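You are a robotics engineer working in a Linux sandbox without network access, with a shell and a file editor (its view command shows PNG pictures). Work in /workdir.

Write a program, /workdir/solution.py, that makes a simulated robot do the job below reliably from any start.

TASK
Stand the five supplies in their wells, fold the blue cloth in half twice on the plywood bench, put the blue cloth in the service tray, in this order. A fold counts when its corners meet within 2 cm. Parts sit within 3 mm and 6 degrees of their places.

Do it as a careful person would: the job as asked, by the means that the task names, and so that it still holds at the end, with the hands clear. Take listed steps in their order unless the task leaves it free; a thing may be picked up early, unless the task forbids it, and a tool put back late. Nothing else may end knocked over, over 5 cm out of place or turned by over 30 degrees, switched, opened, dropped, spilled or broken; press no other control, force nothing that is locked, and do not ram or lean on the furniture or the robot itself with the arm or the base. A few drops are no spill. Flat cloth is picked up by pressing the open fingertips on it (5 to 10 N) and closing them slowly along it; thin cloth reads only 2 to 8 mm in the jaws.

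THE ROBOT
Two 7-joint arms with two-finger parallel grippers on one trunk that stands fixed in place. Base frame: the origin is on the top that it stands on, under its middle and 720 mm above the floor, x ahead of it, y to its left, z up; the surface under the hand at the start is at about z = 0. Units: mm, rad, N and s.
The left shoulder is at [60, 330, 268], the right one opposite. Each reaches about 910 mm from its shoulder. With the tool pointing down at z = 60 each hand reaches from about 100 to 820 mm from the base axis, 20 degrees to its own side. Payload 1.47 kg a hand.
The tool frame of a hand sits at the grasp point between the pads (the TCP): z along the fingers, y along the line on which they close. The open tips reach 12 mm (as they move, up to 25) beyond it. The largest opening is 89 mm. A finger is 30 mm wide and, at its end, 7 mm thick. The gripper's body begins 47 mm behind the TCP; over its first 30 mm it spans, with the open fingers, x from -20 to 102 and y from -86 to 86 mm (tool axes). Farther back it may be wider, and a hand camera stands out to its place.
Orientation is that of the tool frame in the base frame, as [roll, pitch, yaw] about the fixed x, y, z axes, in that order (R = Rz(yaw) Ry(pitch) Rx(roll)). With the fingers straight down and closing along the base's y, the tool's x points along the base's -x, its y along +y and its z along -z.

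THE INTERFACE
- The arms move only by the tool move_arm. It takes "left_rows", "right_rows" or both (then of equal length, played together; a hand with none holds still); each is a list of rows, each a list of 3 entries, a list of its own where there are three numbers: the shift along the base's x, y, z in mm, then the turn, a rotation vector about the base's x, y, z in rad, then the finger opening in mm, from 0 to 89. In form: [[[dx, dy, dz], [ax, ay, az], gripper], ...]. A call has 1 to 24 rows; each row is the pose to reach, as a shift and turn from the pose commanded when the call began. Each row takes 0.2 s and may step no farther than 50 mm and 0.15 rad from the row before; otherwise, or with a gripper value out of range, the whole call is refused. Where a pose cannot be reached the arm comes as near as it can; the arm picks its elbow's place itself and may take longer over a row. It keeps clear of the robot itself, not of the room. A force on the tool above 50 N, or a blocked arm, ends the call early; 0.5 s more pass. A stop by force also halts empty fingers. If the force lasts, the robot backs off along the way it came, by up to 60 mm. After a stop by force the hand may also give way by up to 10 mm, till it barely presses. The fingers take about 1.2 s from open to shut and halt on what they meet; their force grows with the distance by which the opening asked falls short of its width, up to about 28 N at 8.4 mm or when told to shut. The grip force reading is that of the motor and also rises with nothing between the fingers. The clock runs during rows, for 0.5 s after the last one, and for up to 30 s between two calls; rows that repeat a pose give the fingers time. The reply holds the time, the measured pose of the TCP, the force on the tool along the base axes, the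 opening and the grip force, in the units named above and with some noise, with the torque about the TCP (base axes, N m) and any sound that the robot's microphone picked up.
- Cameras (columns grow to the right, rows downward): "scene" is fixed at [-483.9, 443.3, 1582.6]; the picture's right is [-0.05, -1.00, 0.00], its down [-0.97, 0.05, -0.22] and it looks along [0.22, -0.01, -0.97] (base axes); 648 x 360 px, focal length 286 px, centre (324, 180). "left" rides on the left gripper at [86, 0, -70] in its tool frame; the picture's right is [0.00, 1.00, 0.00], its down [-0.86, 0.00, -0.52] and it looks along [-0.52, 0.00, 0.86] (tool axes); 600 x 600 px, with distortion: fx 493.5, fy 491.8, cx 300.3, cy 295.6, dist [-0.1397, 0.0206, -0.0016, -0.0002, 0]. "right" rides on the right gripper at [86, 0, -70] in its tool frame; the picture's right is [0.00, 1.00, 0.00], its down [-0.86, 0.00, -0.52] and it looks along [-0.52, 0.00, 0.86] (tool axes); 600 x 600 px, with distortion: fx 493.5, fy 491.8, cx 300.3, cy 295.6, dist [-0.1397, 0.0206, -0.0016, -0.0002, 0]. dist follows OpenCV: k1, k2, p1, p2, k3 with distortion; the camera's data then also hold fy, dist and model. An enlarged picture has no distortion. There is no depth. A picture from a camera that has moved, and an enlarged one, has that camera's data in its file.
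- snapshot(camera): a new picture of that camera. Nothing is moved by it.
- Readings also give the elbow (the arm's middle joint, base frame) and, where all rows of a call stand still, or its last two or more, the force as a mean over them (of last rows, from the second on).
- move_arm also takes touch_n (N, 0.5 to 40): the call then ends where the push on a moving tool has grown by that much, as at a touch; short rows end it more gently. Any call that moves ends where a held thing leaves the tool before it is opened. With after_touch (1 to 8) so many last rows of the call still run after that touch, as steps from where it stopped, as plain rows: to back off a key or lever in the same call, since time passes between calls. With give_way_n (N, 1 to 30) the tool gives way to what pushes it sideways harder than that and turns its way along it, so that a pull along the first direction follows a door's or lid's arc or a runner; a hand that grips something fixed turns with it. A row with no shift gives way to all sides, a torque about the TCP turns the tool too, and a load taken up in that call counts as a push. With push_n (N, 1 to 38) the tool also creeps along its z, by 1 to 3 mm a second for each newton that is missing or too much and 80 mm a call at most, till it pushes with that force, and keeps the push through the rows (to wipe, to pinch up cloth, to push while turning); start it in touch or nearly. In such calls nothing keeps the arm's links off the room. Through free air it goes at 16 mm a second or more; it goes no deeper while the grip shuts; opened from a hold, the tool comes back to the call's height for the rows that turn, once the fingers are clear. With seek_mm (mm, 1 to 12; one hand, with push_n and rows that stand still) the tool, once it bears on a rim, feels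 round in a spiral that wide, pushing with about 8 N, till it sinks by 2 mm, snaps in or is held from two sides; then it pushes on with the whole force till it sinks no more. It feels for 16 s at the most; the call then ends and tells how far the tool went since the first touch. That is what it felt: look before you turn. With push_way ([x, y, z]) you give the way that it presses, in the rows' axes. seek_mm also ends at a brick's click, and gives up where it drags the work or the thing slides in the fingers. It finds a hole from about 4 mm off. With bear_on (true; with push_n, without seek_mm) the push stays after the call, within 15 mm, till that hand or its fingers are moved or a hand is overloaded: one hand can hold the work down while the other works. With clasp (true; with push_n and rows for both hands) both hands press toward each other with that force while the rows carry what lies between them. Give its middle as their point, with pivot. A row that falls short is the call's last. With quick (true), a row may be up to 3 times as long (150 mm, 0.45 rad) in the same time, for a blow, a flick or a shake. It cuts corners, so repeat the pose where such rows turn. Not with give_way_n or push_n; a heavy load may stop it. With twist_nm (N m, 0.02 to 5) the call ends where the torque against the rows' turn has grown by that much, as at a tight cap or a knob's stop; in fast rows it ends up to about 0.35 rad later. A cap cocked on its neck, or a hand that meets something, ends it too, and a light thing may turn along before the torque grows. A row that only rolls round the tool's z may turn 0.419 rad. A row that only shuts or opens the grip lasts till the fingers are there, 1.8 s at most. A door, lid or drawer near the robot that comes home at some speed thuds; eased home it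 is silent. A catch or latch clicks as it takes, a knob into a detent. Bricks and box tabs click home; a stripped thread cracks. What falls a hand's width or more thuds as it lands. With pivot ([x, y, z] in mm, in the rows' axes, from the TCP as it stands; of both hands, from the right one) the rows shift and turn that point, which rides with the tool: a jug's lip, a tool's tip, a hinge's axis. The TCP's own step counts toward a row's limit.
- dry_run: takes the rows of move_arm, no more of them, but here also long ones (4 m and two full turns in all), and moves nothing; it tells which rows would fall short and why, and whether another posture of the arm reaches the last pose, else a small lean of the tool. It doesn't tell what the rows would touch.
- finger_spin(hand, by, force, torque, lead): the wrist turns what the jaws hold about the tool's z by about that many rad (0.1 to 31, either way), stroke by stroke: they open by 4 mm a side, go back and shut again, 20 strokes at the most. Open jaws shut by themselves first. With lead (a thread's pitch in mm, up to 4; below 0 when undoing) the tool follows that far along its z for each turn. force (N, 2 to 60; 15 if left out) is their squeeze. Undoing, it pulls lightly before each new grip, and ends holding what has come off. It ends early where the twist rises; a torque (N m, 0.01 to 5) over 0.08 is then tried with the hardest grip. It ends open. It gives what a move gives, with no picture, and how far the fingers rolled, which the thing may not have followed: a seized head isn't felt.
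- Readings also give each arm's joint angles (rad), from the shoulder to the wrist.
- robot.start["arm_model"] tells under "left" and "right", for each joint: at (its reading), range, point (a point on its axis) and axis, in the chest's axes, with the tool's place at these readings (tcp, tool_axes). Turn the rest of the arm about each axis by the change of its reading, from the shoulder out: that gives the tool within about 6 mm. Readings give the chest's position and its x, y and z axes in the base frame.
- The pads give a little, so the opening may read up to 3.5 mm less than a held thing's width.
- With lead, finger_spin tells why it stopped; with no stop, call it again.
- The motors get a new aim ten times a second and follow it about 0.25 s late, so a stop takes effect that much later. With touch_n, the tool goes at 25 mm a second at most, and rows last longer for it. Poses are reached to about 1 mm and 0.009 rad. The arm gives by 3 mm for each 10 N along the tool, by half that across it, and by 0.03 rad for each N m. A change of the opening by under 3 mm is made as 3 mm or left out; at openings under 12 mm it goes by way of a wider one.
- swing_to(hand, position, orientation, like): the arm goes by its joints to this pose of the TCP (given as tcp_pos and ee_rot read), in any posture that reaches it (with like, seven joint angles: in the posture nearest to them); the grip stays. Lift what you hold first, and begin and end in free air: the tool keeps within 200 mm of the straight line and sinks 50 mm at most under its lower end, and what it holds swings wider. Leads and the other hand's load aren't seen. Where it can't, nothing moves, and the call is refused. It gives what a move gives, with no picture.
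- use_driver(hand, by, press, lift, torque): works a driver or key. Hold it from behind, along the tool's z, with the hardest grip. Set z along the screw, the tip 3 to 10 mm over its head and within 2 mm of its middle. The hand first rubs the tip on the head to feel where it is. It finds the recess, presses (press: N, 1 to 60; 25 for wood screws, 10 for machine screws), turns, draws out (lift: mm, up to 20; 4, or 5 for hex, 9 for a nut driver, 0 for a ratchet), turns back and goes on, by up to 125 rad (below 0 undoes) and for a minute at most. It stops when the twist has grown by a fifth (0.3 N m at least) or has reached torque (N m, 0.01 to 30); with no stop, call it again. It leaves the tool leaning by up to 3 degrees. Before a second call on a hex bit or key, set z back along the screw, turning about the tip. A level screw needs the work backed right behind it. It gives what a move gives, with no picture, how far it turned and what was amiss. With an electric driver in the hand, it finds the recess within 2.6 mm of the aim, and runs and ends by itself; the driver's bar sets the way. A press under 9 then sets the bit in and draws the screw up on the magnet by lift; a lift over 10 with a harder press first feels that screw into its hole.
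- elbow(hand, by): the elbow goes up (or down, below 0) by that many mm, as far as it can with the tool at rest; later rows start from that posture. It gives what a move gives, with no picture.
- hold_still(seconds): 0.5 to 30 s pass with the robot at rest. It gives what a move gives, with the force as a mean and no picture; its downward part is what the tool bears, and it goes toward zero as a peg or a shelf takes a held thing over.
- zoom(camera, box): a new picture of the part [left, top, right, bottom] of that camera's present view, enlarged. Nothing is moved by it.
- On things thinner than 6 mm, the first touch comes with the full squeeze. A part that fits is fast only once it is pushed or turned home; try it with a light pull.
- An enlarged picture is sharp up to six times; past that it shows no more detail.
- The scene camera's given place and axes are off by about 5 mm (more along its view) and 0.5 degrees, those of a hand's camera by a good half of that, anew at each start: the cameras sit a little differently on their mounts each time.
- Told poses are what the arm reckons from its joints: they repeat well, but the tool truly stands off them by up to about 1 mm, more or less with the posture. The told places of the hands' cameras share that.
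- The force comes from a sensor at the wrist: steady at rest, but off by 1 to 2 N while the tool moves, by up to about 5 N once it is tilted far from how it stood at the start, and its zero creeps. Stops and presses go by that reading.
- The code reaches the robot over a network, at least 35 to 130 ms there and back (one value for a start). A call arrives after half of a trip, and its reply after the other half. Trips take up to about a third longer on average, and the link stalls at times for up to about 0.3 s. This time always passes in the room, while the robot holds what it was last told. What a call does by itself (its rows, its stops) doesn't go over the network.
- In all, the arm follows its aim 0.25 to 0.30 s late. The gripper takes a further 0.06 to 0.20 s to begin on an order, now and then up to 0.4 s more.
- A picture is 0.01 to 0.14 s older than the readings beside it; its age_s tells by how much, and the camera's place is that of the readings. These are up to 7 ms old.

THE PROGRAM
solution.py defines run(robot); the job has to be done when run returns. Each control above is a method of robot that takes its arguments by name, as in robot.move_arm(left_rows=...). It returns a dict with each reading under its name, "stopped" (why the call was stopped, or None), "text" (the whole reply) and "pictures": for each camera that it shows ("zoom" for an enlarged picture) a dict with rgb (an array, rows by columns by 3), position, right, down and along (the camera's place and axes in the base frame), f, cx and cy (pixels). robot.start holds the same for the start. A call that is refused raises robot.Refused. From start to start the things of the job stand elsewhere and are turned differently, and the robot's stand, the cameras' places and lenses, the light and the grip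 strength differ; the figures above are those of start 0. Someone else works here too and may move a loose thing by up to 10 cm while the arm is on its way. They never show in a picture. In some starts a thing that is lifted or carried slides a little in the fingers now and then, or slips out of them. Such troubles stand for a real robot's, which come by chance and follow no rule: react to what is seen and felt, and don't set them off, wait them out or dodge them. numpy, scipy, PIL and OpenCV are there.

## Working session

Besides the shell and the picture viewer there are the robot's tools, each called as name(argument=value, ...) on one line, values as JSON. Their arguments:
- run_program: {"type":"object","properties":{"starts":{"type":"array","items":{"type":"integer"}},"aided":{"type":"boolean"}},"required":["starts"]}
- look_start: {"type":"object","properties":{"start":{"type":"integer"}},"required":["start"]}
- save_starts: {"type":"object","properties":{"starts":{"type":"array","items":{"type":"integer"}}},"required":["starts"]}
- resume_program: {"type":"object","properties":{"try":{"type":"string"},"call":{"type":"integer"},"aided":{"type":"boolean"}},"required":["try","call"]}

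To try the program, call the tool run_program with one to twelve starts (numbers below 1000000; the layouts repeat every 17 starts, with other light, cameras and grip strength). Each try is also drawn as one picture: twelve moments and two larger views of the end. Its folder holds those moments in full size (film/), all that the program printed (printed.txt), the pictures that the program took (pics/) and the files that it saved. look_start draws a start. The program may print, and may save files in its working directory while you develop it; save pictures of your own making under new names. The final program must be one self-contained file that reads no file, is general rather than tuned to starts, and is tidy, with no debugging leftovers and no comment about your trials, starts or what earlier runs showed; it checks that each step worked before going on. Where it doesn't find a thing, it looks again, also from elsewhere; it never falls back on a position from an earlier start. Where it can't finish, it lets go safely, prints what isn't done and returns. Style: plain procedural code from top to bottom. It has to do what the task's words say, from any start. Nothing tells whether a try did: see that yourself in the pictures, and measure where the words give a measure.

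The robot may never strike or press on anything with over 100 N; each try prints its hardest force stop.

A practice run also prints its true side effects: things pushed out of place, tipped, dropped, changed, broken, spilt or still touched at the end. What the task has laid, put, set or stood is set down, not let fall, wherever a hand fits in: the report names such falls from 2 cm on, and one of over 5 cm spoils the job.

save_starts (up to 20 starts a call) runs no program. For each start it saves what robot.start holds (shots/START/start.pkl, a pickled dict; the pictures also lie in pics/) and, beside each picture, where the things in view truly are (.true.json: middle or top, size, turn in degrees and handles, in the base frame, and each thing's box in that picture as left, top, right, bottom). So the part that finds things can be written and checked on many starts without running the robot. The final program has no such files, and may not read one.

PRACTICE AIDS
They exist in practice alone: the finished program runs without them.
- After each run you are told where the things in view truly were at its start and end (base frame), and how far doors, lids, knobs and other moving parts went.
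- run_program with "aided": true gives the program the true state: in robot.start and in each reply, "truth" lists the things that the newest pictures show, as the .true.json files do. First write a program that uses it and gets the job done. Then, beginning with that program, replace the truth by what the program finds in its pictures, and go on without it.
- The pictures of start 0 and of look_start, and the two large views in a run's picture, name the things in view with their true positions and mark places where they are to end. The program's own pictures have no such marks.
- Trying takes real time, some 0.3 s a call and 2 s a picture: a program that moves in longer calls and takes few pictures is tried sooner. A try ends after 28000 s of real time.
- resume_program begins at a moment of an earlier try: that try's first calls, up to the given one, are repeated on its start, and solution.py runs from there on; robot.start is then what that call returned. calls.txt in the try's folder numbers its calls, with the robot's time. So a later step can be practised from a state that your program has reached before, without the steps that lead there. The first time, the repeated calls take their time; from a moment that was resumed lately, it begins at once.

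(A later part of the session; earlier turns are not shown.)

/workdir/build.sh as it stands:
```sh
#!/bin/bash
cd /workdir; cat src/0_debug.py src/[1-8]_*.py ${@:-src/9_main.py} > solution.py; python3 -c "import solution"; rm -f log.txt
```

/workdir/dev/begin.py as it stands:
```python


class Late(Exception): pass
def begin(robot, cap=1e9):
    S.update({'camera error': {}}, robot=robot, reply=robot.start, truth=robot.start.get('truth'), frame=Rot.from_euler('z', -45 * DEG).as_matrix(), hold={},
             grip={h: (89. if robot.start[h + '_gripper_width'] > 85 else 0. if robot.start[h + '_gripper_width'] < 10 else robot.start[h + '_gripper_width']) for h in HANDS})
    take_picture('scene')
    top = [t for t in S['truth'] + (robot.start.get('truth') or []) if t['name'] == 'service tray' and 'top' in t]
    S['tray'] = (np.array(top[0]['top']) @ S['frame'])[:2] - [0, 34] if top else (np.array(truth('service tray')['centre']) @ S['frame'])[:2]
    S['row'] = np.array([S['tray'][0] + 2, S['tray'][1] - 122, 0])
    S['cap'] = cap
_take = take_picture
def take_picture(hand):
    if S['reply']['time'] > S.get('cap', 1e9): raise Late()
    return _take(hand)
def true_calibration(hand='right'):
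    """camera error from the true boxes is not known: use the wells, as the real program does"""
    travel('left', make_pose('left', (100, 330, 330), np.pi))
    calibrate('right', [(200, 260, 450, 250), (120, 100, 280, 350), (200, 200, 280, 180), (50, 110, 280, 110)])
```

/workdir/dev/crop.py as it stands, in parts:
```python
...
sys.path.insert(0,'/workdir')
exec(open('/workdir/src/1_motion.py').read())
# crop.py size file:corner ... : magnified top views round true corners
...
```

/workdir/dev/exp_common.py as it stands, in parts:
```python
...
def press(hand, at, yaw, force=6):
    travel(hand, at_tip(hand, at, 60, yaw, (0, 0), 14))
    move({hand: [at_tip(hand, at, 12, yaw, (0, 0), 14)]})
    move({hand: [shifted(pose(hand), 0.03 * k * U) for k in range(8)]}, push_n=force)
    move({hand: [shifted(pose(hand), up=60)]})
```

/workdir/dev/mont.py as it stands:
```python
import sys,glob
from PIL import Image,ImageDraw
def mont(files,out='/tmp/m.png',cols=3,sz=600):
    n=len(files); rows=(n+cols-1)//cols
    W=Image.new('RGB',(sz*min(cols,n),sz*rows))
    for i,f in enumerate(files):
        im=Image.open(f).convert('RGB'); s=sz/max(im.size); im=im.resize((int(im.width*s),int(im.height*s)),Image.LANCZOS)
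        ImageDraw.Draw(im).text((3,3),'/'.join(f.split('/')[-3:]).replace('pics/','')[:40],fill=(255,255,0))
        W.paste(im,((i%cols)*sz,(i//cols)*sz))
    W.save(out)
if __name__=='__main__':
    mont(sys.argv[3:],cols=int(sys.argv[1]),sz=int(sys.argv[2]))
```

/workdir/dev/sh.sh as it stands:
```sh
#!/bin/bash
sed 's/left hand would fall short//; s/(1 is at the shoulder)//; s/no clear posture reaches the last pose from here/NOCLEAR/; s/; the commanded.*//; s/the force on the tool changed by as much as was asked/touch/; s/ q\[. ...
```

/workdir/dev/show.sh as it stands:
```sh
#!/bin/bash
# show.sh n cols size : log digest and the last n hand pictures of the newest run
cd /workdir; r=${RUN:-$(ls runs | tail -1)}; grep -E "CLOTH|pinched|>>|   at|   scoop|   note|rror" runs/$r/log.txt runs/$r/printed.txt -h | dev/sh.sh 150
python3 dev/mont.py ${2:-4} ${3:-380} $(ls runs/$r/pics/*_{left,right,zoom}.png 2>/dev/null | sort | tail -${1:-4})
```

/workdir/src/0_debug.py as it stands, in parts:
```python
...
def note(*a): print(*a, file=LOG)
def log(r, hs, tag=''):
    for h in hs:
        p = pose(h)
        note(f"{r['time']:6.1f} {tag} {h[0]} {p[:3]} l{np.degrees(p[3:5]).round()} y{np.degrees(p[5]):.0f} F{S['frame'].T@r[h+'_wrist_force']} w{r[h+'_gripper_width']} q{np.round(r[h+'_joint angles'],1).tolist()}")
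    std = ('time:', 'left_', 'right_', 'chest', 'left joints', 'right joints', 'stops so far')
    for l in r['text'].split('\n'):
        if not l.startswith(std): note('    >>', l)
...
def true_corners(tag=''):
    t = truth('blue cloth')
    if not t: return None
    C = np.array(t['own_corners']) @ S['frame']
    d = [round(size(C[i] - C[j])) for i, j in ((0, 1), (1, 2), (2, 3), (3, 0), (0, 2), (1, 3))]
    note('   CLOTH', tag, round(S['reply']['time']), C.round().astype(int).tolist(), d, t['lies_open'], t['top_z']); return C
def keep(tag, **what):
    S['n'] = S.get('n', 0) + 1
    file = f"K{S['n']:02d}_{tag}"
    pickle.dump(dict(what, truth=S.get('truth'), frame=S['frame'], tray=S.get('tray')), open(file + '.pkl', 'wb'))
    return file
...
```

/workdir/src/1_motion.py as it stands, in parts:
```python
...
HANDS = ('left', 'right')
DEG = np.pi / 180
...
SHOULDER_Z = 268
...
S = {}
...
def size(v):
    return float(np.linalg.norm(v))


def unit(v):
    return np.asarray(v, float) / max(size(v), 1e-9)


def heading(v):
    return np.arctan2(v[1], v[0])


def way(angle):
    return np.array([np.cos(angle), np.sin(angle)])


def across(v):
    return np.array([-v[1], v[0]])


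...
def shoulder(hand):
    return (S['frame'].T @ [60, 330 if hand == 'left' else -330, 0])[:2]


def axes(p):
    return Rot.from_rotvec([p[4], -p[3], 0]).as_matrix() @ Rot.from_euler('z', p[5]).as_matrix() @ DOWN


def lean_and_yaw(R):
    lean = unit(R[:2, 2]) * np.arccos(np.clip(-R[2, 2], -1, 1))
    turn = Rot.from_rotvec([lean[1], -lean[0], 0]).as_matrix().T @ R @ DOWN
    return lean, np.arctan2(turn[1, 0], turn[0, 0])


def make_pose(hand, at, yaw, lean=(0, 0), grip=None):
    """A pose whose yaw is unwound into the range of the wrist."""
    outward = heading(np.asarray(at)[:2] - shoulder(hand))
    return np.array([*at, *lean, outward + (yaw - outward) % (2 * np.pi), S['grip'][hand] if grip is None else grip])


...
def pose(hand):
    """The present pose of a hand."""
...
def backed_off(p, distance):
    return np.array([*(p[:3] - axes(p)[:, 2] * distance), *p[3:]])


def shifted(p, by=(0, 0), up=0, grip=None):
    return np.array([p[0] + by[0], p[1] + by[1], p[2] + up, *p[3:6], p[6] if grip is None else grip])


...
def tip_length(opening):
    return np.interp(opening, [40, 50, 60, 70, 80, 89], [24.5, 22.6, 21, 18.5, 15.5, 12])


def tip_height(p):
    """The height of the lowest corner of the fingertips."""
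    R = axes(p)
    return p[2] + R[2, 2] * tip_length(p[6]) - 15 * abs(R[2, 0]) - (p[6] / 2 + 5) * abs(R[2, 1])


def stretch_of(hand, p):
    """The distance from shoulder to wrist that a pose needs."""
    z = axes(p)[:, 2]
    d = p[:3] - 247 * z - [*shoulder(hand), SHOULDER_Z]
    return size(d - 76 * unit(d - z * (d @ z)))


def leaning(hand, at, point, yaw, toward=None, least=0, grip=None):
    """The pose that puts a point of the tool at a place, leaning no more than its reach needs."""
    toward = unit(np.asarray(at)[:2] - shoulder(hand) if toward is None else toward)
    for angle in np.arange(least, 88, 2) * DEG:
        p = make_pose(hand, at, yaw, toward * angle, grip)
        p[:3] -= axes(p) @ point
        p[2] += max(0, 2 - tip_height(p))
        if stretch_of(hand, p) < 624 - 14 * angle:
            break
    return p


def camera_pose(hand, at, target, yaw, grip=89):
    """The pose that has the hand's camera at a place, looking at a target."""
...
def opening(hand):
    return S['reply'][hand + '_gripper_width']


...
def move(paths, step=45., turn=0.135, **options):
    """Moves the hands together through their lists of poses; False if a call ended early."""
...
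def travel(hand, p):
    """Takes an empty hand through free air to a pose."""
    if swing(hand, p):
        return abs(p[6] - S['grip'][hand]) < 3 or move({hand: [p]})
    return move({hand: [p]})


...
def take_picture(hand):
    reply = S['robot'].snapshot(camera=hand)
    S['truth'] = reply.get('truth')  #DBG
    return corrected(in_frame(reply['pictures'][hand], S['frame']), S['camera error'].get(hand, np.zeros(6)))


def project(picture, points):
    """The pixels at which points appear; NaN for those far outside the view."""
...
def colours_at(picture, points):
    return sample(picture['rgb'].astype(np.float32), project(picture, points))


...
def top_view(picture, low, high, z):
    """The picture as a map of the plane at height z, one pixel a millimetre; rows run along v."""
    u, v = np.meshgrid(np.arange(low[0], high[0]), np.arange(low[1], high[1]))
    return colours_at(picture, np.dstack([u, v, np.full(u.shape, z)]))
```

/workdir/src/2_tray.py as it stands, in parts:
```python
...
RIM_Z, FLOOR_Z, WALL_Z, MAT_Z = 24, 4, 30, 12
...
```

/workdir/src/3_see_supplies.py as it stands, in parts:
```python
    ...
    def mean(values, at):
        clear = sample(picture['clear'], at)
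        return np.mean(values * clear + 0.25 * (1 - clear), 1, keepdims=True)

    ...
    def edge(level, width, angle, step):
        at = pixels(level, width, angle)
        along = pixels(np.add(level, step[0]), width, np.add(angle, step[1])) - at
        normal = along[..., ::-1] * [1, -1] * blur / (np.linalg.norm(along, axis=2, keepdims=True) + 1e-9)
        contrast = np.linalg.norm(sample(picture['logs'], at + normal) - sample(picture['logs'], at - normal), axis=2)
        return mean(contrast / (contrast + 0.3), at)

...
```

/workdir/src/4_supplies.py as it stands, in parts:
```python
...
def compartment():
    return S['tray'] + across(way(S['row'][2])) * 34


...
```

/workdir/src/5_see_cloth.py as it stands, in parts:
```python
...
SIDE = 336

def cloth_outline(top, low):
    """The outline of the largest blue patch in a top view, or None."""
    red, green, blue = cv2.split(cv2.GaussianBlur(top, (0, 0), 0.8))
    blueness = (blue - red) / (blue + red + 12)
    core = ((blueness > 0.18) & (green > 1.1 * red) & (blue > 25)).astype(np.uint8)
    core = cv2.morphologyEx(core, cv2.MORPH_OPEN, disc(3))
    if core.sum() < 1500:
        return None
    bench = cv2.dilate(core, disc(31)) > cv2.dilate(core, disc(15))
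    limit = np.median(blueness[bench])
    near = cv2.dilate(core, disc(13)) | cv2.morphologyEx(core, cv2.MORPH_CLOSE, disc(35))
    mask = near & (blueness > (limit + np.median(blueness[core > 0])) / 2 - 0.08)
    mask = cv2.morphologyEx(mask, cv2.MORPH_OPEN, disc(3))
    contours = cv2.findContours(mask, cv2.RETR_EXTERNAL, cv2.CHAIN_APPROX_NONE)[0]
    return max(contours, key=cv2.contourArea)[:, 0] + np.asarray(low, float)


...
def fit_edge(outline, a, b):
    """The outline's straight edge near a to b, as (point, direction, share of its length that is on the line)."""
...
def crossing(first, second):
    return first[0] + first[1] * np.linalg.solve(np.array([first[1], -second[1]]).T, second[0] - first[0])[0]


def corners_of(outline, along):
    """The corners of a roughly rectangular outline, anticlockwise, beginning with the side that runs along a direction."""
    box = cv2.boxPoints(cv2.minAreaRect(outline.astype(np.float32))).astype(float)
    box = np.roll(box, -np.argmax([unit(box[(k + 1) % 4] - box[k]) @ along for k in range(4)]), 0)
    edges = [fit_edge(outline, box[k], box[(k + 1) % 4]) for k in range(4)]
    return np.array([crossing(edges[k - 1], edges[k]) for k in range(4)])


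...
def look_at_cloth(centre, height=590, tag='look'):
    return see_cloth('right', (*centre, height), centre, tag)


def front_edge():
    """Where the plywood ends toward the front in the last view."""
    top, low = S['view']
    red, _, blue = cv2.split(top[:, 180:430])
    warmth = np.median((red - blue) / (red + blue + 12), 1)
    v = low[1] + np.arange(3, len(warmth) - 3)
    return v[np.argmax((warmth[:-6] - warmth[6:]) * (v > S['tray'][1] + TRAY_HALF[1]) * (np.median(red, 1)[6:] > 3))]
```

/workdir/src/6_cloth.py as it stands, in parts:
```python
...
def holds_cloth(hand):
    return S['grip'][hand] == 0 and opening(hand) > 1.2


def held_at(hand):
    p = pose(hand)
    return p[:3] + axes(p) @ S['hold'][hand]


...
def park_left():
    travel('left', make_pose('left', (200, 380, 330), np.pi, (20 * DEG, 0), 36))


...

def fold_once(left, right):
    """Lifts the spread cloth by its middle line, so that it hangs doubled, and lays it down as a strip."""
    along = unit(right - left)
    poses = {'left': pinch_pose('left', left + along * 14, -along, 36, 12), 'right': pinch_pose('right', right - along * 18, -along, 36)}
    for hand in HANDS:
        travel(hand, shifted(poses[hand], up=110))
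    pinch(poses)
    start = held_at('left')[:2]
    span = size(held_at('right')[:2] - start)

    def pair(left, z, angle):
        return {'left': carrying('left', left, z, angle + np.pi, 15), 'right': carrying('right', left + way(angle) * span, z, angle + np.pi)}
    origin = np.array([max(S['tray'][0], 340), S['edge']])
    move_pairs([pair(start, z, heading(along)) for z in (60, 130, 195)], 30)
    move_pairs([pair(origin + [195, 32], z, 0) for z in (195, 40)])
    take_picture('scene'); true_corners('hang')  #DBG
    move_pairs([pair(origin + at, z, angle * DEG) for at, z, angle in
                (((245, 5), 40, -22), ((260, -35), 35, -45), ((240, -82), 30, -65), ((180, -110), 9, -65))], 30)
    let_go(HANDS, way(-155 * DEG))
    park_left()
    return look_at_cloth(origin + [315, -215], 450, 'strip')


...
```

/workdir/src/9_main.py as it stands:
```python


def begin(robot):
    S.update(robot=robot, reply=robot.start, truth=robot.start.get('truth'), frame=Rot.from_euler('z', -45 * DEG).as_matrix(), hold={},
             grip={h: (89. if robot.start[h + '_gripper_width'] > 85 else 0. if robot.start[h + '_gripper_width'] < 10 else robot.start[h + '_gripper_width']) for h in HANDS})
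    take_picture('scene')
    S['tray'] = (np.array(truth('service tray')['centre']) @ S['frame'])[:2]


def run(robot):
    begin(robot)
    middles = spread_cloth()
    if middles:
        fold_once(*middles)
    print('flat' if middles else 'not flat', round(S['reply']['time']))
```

```bash
cd /workdir; dev/show.sh 3 | grep -v "at down" | cut -c1-100; python3 dev/mont.py 6 260 $(ls runs/057_start0/pics/*_right.png | tail -3) runs/058_start0/pics/*zoom.png
```

```text
   CLOTH start 130 [[890, 332, 3], [553, 334, 2], [564, 8, 1], [880, 7, 6]] [337, 326, 316, 325, 460
   scoop right [594.9 321.6] skew 0 lean 10
   at shut right 2.3 inner [608.1 306.7   3.7] outer 3.7 F [0.  0.  6.7] T [0.04, 0.08, 0.01]
   pinched {'right': 2.3}
   CLOTH held 145 [[870, 343, 2], [563, 311, 65], [554, 10, 1], [880, 8, 5]] [316, 308, 325, 335, 45
   CLOTH released 150 [[880, 339, 4], [558, 333, 1], [554, 10, 1], [880, 8, 5]] [322, 323, 325, 331,
   scoop right [605.6  23.7] skew 0 lean 10
   at shut right 6.1 inner [618.1  46.9   4.1] outer 3.9 F [ 0.4 -2.1  7.6] T [0.11, 0.1, 0.03]
   pinched {'right': 2.3}
   CLOTH held 172 [[882, 337, 4], [557, 334, 1], [561, 30, 62], [868, 4, 2]] [325, 309, 314, 334, 44
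   CLOTH released 176 [[882, 337, 4], [557, 334, 1], [555, 13, 1], [873, 4, 4]] [325, 320, 318, 333,
   scoop right [859.9  49.7] skew 0 lean 10
   at shut right 2.3 inner [836.5  63.4   4. ] outer 4.0 F [ 0.6 -1.3  6.9] T [0.11, 0.07, 0.0]
   pinched {'right': 2.3}
   CLOTH held 194 [[894, 318, 3], [561, 334, 1], [549, 11, 1], [851, 32, 65]] [333, 323, 309, 296, 4
   CLOTH released 199 [[894, 318, 3], [561, 334, 1], [547, 11, 1], [875, 5, 1]] [333, 323, 327, 314,
   scoop right [847.4 307.5] skew 0 lean 24
   at shut right 10.3 inner [865.1 277.9   7.2] outer 7.0 F [-1.6  2.5  7.1] T [0.2, 0.07, 0.01]
   pinched {'right': 10.3}
   CLOTH held 215 [[887, 262, 59], [581, 342, 1], [546, 14, 1], [875, 2, 1]] [322, 329, 329, 266, 42
   CLOTH released 220 [[894, 308, 1], [572, 339, 1], [546, 14, 1], [875, 2, 1]] [324, 326, 329, 306,
```

View /tmp/m.png

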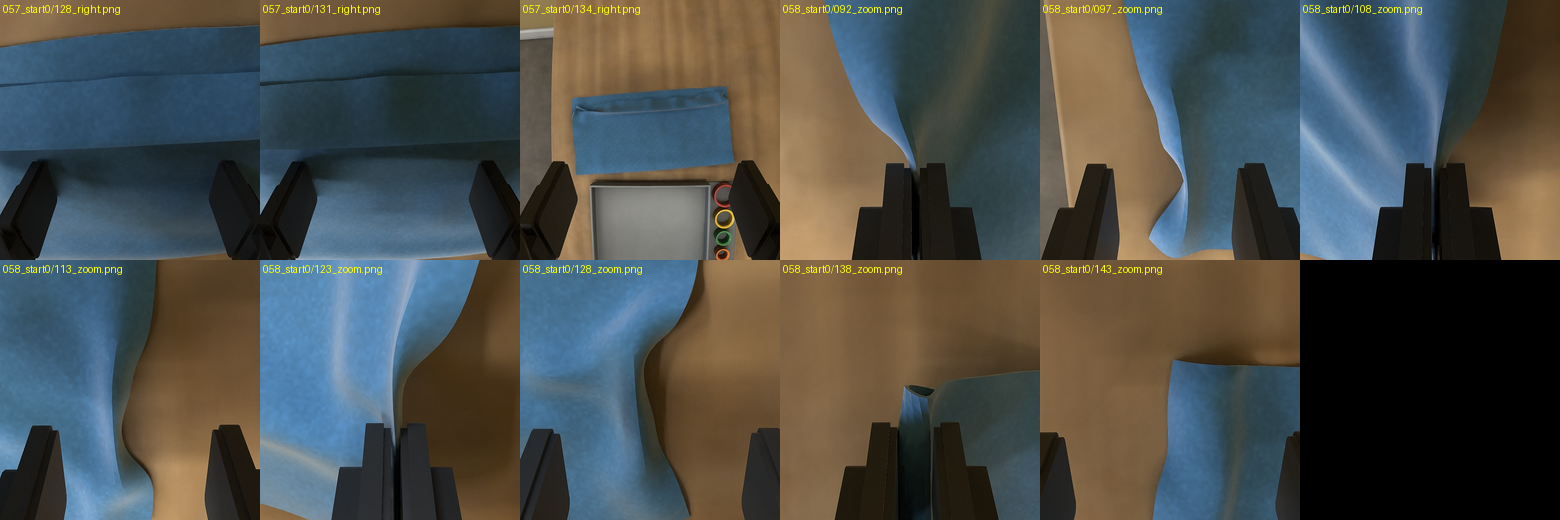

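```bash
cd /workdir; cp src/6_cloth.py dev/old/6_cloth_hang.py; python3 - <<'EOF'
s=open('src/6_cloth.py').read()
s=s[:s.index('def fold_once')].rstrip()+'\n'
open('src/6_cloth.py','w').write(s)
s=open('src/5_see_cloth.py').read()
s=s.replace('''def cloth_outline(top, low):
    """The outline of the largest blue patch in a top view, or None."""
    red, green, blue = cv2.split(cv2.GaussianBlur(top, (0, 0), 0.8))
    blueness = (blue - red) / (blue + red + 12)
''','''def blueness_of(colours):
    return (colours[..., 2] - colours[..., 0]) / (colours[..., 2] + colours[..., 0] + 12)


def cloth_outline(top, low):
    """The outline of the largest blue patch in a top view, or None."""
    top = cv2.GaussianBlur(top, (0, 0), 0.8)
    red, green, blue = cv2.split(top)
    blueness = blueness_of(top)
''')
s=s.replace('''    red, _, blue = cv2.split(top[:, 180:430])
    warmth = np.median((red - blue) / (red + blue + 12), 1)
''','''    warmth = -np.median(blueness_of(top[:, 180:430]), 1)
''').replace('(np.median(red, 1)[6:] > 3)','(np.median(top[6:, 180:430, 0], 1) > 3)')
open('src/5_see_cloth.py','w').write(s)
EOF
cat > src/7_fold.py <<'EOF'


# ---------------------------------------------------------------- folding the cloth

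SCOOP_DEPTH = 40
OVERSHOOT = 7


def holding(hand, at, z, yaw, lean):
    """The pose that has the held cloth at a place; on top of a given lean it leans outward as far as its reach needs."""
    outward = unit(at - shoulder(hand))
    for angle in np.arange(70) * DEG:
        p = make_pose(hand, (*at, z), yaw, lean + outward * angle)
        p[:3] -= axes(p) @ S['hold'][hand]
        p[2] += max(0, 2 - tip_height(p))
        if in_reach(hand, p):
            break
    return p


def about_finger(p, side, width, roll=0.):
    """The pose with another opening, and rolled toward the other finger, that keeps the fingertip on one side where it is."""
    sign = np.sign(axes(p)[:2, 1] @ side)
    tip = p[:3] + axes(p) @ [0, sign * p[6] / 2, tip_length(p[6])]
    R = Rot.from_rotvec(axes(p)[:, 0] * -sign * roll).as_matrix() @ axes(p)
    lean, yaw = lean_and_yaw(R)
    at = tip - R @ [0, sign * max(width, 5) / 2, tip_length(width)]
    return np.array([*at, *lean, p[5] + (yaw - p[5] + np.pi) % (2 * np.pi) - np.pi, width])


def scoop_pose(hand, at, along, least, width):
    """Open fingers across an edge, leaning along it, with their lowest corners on the bench at a place."""
    for lean in np.arange(least, 46, 2) * DEG:
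        p = make_pose(hand, (*at, 0), heading(-along), along * lean, width)
        p[:3] -= axes(p) @ [-np.clip(60 * lean, -13, 13), 0, tip_length(width)]
        p[2] -= tip_height(p)
        if in_reach(hand, p):
            break
    return p


def press_down(poses, push):
    """Sets the fingertips down and waits till they press."""
    move({hand: [shifted(p, up=45), shifted(p, up=7)] for hand, p in poses.items()}, step=30)
    move({hand: [shifted(pose(hand), 0.03 * k * U) for k in range(9)] for hand in poses}, push_n=push)


def lies_bare(hand, at, inward):
    """Whether the hand's camera sees no cloth on the bench just inside a place on the former edge."""
    s, d = np.meshgrid(np.arange(-8, 9), np.arange(9, 21))
    points = at + s[..., None] * across(inward) + d[..., None] * inward
    picture = take_picture(hand)
    share = np.mean(blueness_of(colours_at(picture, np.dstack([points, np.ones(s.shape)]))) > 0.1)
    note('   note bare', hand, round(share, 2), opening(hand)); true_corners('bare')  #DBG
    keep_marked('bare_' + hand, picture, np.dstack([points, np.ones(s.shape)])[[0, 0, -1, -1], [0, -1, -1, 0]])  #DBG
    return share < 0.5


def open_out(inward):
    """Lets go of a held edge: the outer fingers move off it, then the hands rise."""
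    hands = [hand for hand in HANDS if S['grip'][hand] == 0]
    if hands:
        move({hand: [about_finger(pose(hand), inward, width) for width in (12, 20, 28, 38, 38)] for hand in hands})
    move({hand: [shifted(pose(hand), up=z) for z in (10, 45)] + [backed_off(shifted(pose(hand), up=45), 50)] for hand in HANDS})


def take_edge(a, b, margins, leans, attempt):
    """Scoops up all layers of the cloth's front edge, which runs from corner a to corner b."""
    along = unit(b - a)
    inward = -across(along)
    places = {'left': a + along * margins[0], 'right': b - along * margins[1]}
    depth, outside, roll = ((SCOOP_DEPTH, 5, 3), (SCOOP_DEPTH + 9, -9, 0), (SCOOP_DEPTH + 5, 4, 4))[attempt % 3]
    width = depth + outside
    poses = {hand: scoop_pose(hand, places[hand] + inward * (depth - width / 2), along, least, width) for hand, least in zip(HANDS, leans)}
    for hand in ('right', 'left'):
        travel(hand, backed_off(shifted(poses[hand], up=60), 60))
    press_down({hand: about_finger(p, inward, width, roll * DEG) for hand, p in poses.items()}, 7)
    widths = [width, *np.linspace(width, 6, 10), 0, 0]
    move({hand: [about_finger(pose(hand), inward, w) for w in widths] for hand in HANDS}, push_n=7)
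    basis = np.array([along, inward])
    for hand in HANDS:
        S['hold'][hand] = np.array([-np.clip(axes(pose(hand))[2, 0] * 40, -12, 12), 0, 22])
    S['edge grips'] = {hand: (basis @ (held_at(hand)[:2] - (a + b) / 2), min(least * DEG, poses[hand][3:5] @ along))
                       for hand, least in zip(HANDS, leans)}
    move({hand: [shifted(pose(hand), inward * by, up) for by, up in ((0, 14), (6, 30))] for hand in HANDS})
    if all([holds_cloth(hand) and lies_bare(hand, places[hand], inward) for hand in HANDS]):
        return True
    carry_edge([((a + b) / 2, 6)], heading(along))
    open_out(inward)
    return False


def carry_edge(stops, angle=0., step=40):
    """Takes the held edge through stops (place of its middle, height); False if a hand has lost it."""
    along = way(angle)
    basis = np.array([along, -across(along)])
    move({hand: [holding(hand, middle + offset @ basis, z, angle + np.pi, along * lean) for middle, z in stops]
          for hand, (offset, lean) in S['edge grips'].items()}, step=step)
    return holds_cloth('left') and holds_cloth('right')


def corner_ahead(hand):
    """The corner of the cloth that lies ahead of a hand, on its side, or None."""
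    side = U * (1 if hand == 'right' else -1)
    low = np.round(held_at(hand)[:2] + [-130, 24])
    picture = take_picture(hand)
    top = top_view(picture, low, low + [260, 160], 1.)
    outline = cloth_outline(top, low)
    if outline is None:
        return None
    tip = outline[np.argmax(outline @ (side + V))]
    front, flank = fit_edge(outline, tip, tip - side * 80), fit_edge(outline, tip, tip - V * 45)
    corner = crossing(front, flank) if min(front[2], flank[2]) > 0.5 and abs(front[1] @ flank[1]) < 0.4 else tip
    note('   note ahead', hand, tip, corner, round(front[2], 2), round(flank[2], 2)); true_corners('ahead')  #DBG
    keep_marked('ahead_' + hand, picture, [[*tip, 1], [*corner, 1]])  #DBG
    return corner


def fold_over(middle, length):
    """Hangs the held cloth over the bench's front edge, drags it back onto the bench and lays the held edge on the far one."""
    origin = np.array([S['tray'][0] + 155 + length / 2, S['edge'] + SCOOP_DEPTH])
    if not (carry_edge([(middle - V * 70, 220), (origin - V * 100, 340)])
            and carry_edge([(origin + V * 32, 340)])
            and carry_edge([(origin + V * v, z) for v, z in ((32, 55), (-210, 55), (-290, 110))])
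            and carry_edge([(origin + V * v, z) for v, z in ((-240, 110), (-165, 95))], step=30)):
        return False
    a, b = [corner_ahead(hand) for hand in HANDS]
    if a is None or b is None or abs(size(b - a) - length) > 40:
        return False
    ahead = across(unit(b - a))
    goal = (a + b) / 2 + ahead * OVERSHOOT
    done = carry_edge([(goal - ahead * back, z) for back, z in ((34, 70), (8, 35), (0, 7))], heading(b - a), 25)
    take_picture('scene'); true_corners('placed')  #DBG
    open_out(-ahead)
    return done


def slide(middle, along, goal, turn):
    """Presses on the folded cloth with open fingers, set along a direction, and slides and turns it on the bench."""
    p = make_pose('right', (*middle, 14), heading(along) - 90 * DEG, (0, 0), 89)
    travel('right', shifted(p, up=90))
    press_down({'right': p}, 4)
    z = pose('right')[2]
    move({'right': [np.array([*(middle + (goal - middle) * [s * s, s]), z, 0, 0, p[5] + turn * s, 89]) for s in np.linspace(0, 1, 25)[1:]]}, push_n=4)
    move({'right': [shifted(pose('right'), up=60)]})


def lay_in_tray(middle):
    """Lifts the held square and lays it into the compartment, its fold first."""
    goal = compartment() + V * 84
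    if not carry_edge([(middle - V * 30, 120), (middle - V * 50, 185), (goal - V * 140, 185)]):
        return False
    done = carry_edge([(goal - V * back, z) for back, z in ((135, 145), (100, 118), (20, 40), (0, FLOOR_Z + 9))], step=25)
    take_picture('scene'); true_corners('laid')  #DBG
    open_out(-V)
    return done
EOF
python3 - <<'EOF'
s=open('/workdir/src/1_motion.py').read()
s=s.replace('''def stretch_of(hand, p):
    """The distance from shoulder to wrist that a pose needs."""
    z = axes(p)[:, 2]
    d = p[:3] - 247 * z - [*shoulder(hand), SHOULDER_Z]
    return size(d - 76 * unit(d - z * (d @ z)))
''','''def stretch_of(hand, p):
    """The distance from shoulder to wrist that a pose needs."""
    z = axes(p)[:, 2]
    d = p[:3] - 247 * z - [*shoulder(hand), SHOULDER_Z]
    return size(d - 76 * unit(d - z * (d @ z)))


def in_reach(hand, p):
    return stretch_of(hand, p) < 623 - 14 * size(p[3:5])
''').replace('if stretch_of(hand, p) < 624 - 14 * angle:','if in_reach(hand, p):')
open('/workdir/src/1_motion.py','w').write(s)
open('/workdir/src/0_debug.py','a').write('''def keep_marked(tag, picture, points):
    im = np.ascontiguousarray(picture['rgb'][..., ::-1])
    for q in np.nan_to_num(project(picture, points)).astype(int): cv2.circle(im, tuple(map(int, q)), 4, (0, 255, 255), 1)
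    cv2.imwrite(keep(tag, picture=picture) + '.jpg', im)
''')
EOF
cat > dev/exp_f1.py <<'EOF'


def front_corners(centre, height, tag):
    park_left()
    corners = corners_of(look_at_cloth(centre, height, tag), -U)
    note('   note corners', corners.round().tolist())
    return corners


def fold_all(corners):
    b, a = corners[:2]
    if not (take_edge(a, b, (42, 42), (8, 0), 0) and fold_over((a + b) / 2, SIDE)): return
    corners = front_corners(np.array([S['tray'][0] + 323, S['edge'] - 150]), 420, 'strip')
    along = unit(corners[0] - corners[1]); goal = np.array([S['tray'][0] + 240, S['edge'] - 225])
    slide(corners.mean(0), along, goal, -90 * DEG - heading(along))
    for attempt in range(3):
        b, a = front_corners(goal + V * 40, 420, 'turned')[:2]
        if take_edge(a, b, (12, 38), (32, -12), attempt): break
    else: return
    if not fold_over((a + b) / 2, SIDE / 2): return
    for attempt in range(3):
        b, a = front_corners(np.array([S['tray'][0] + 240, S['edge'] - 150]), 330, 'square')[:2]
        if take_edge(a, b, (12, 38), (32, -12), attempt): break
    else: return
    lay_in_tray((a + b) / 2)
    park_left()
    travel('right', camera_pose('right', np.array([*(compartment() + [110, 80]), 340]), [*compartment(), 0], np.pi))
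    keep_marked('tray', take_picture('right'), [[0, 0, 0]]); true_corners('tray')


def run(robot):
    begin(robot)
    S['edge'] = S['tray'][1] + 248
    fold_all(front_corners(S['tray'] + [365, 55], 590, 'flat'))
EOF
cat > dev/show.sh <<'EOF'
#!/bin/bash
# show.sh cols size pattern : log digest and the kept pictures of the newest run
cd /workdir; r=${RUN:-$(ls runs | tail -1)}; grep -E "CLOTH|pinched|>>|   at|   note|rror" runs/$r/log.txt runs/$r/printed.txt -h | grep -v -E "${SKIP:-CLOTH bare}" | dev/sh.sh 125
python3 dev/mont.py ${1:-6} ${2:-260} $(ls runs/$r/K*.{jpg,png} 2>/dev/null | sort | grep -E "${3:-.}")
EOF
./build.sh dev/begin.py dev/exp_f1.py
```

```text
(no output)
```

resume_program(try="038_start0", call=60, aided=true)

```text
start 0: the program ran to its end; ended at 158 s after 16 calls; force stops 0; side effects: none; picture: runs/059_start0/film.png
truly, at the start (base frame, mm): contact spray can middle [162.0, -55.0, 62.0], turned 104.0 degrees; flux bottle middle [249.0, 13.0, 47.0], turned -58.0 degrees; solder tube middle [131.0, 18.0, 47.0], turned -116.0 degrees; paste jar middle [175.0, 136.0, 36.0], turned -151.0 degrees; blue cloth middle [616.0, -557.0, 20.0], its own corners [[680.0, -662.0, 4.0], [686.0, -559.0, 2.0], [576.0, -476.0, 1.0], [577.0, -641.0, 5.0]], 24% lying open; plywood bench top [134.0, -219.0, 0.0], turned 135.0 degrees; service tray top [370.0, -153.0, 4.0], turned 135.0 degrees; service tray middle [346.0, -177.0, 15.0], turned 135.0 degrees; supplies mat middle [203.0, 25.0, 6.0], turned 136.0 degrees
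truly, at the end (base frame, mm): contact spray can middle [162.0, -55.0, 62.0], turned 104.0 degrees; flux bottle middle [249.0, 13.0, 47.0], turned -58.0 degrees; solder tube middle [131.0, 18.0, 47.0], turned -116.0 degrees; glue tube middle [242.0, 77.0, 42.0], turned 148.0 degrees; paste jar middle [175.0, 136.0, 36.0], turned -151.0 degrees; blue cloth middle [640.0, -370.0, 2.0], its own corners [[869.0, -396.0, 3.0], [662.0, -142.0, 8.0], [410.0, -352.0, 1.0], [620.0, -603.0, 5.0]], 95% lying open; plywood bench top [134.0, -219.0, 0.0], turned 135.0 degrees; service tray top [370.0, -153.0, 4.0], turned 135.0 degrees; service tray middle [346.0, -177.0, 15.0], turned 135.0 degrees
```

```bash
cd /workdir; dev/show.sh 6 260
```

```text
   CLOTH flat 131 [[890, 332, 3], [553, 334, 2], [564, 8, 1], [880, 7, 6]] [337, 326, 316, 325, 460, 462] 0.95 13.0
   note corners [[889.0, 336.0], [555.0, 332.0], [559.0, 6.0], [877.0, 6.0]]
    >> stopped in row 2 (left hand): the held thing left the tool
   note bare right 0.0 1.9
```

View /tmp/m.png

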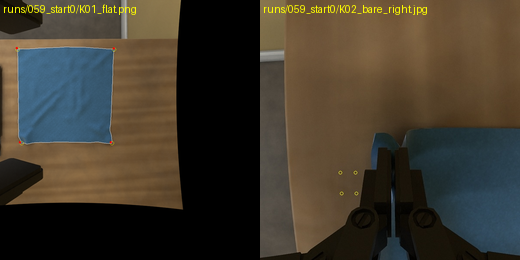

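```bash
cd /workdir; ls; ls src dev; wc -l src/*.py; cat build.sh
```

```text
build.sh
dev
pics
runs
shots
solution.py
src
start0
summ.py
dev:
begin.py
crop.py
data.py
exp.py
exp_cloth.py
exp_common.py
exp_e1.py
exp_e10.py
exp_e11.py
exp_e12.py
exp_e2.py
exp_e3.py
exp_e4.py
exp_e5.py
exp_e6.py
exp_e7.py
exp_e8.py
exp_e9.py
exp_f1.py
exp_park.py
exp_roll.py
exp_supplies.py
exp_views.py
grid.py
kin.py
lib.py
mont.py
old
raw.py
seq.py
sh.sh
show.sh
t_survey.py

src:
0_debug.py
1_motion.py
2_tray.py
3_see_supplies.py
4_supplies.py
5_see_cloth.py
6_cloth.py
7_fold.py
9_main.py
   43 src/0_debug.py
  273 src/1_motion.py
  124 src/2_tray.py
  173 src/3_see_supplies.py
  297 src/4_supplies.py
  108 src/5_see_cloth.py
  164 src/6_cloth.py
  156 src/7_fold.py
   15 src/9_main.py
 1353 total
#!/bin/bash
cd /workdir; cat src/0_debug.py src/[1-8]_*.py ${@:-src/9_main.py} > solution.py; python3 -c "import solution"; rm -f log.txt
```

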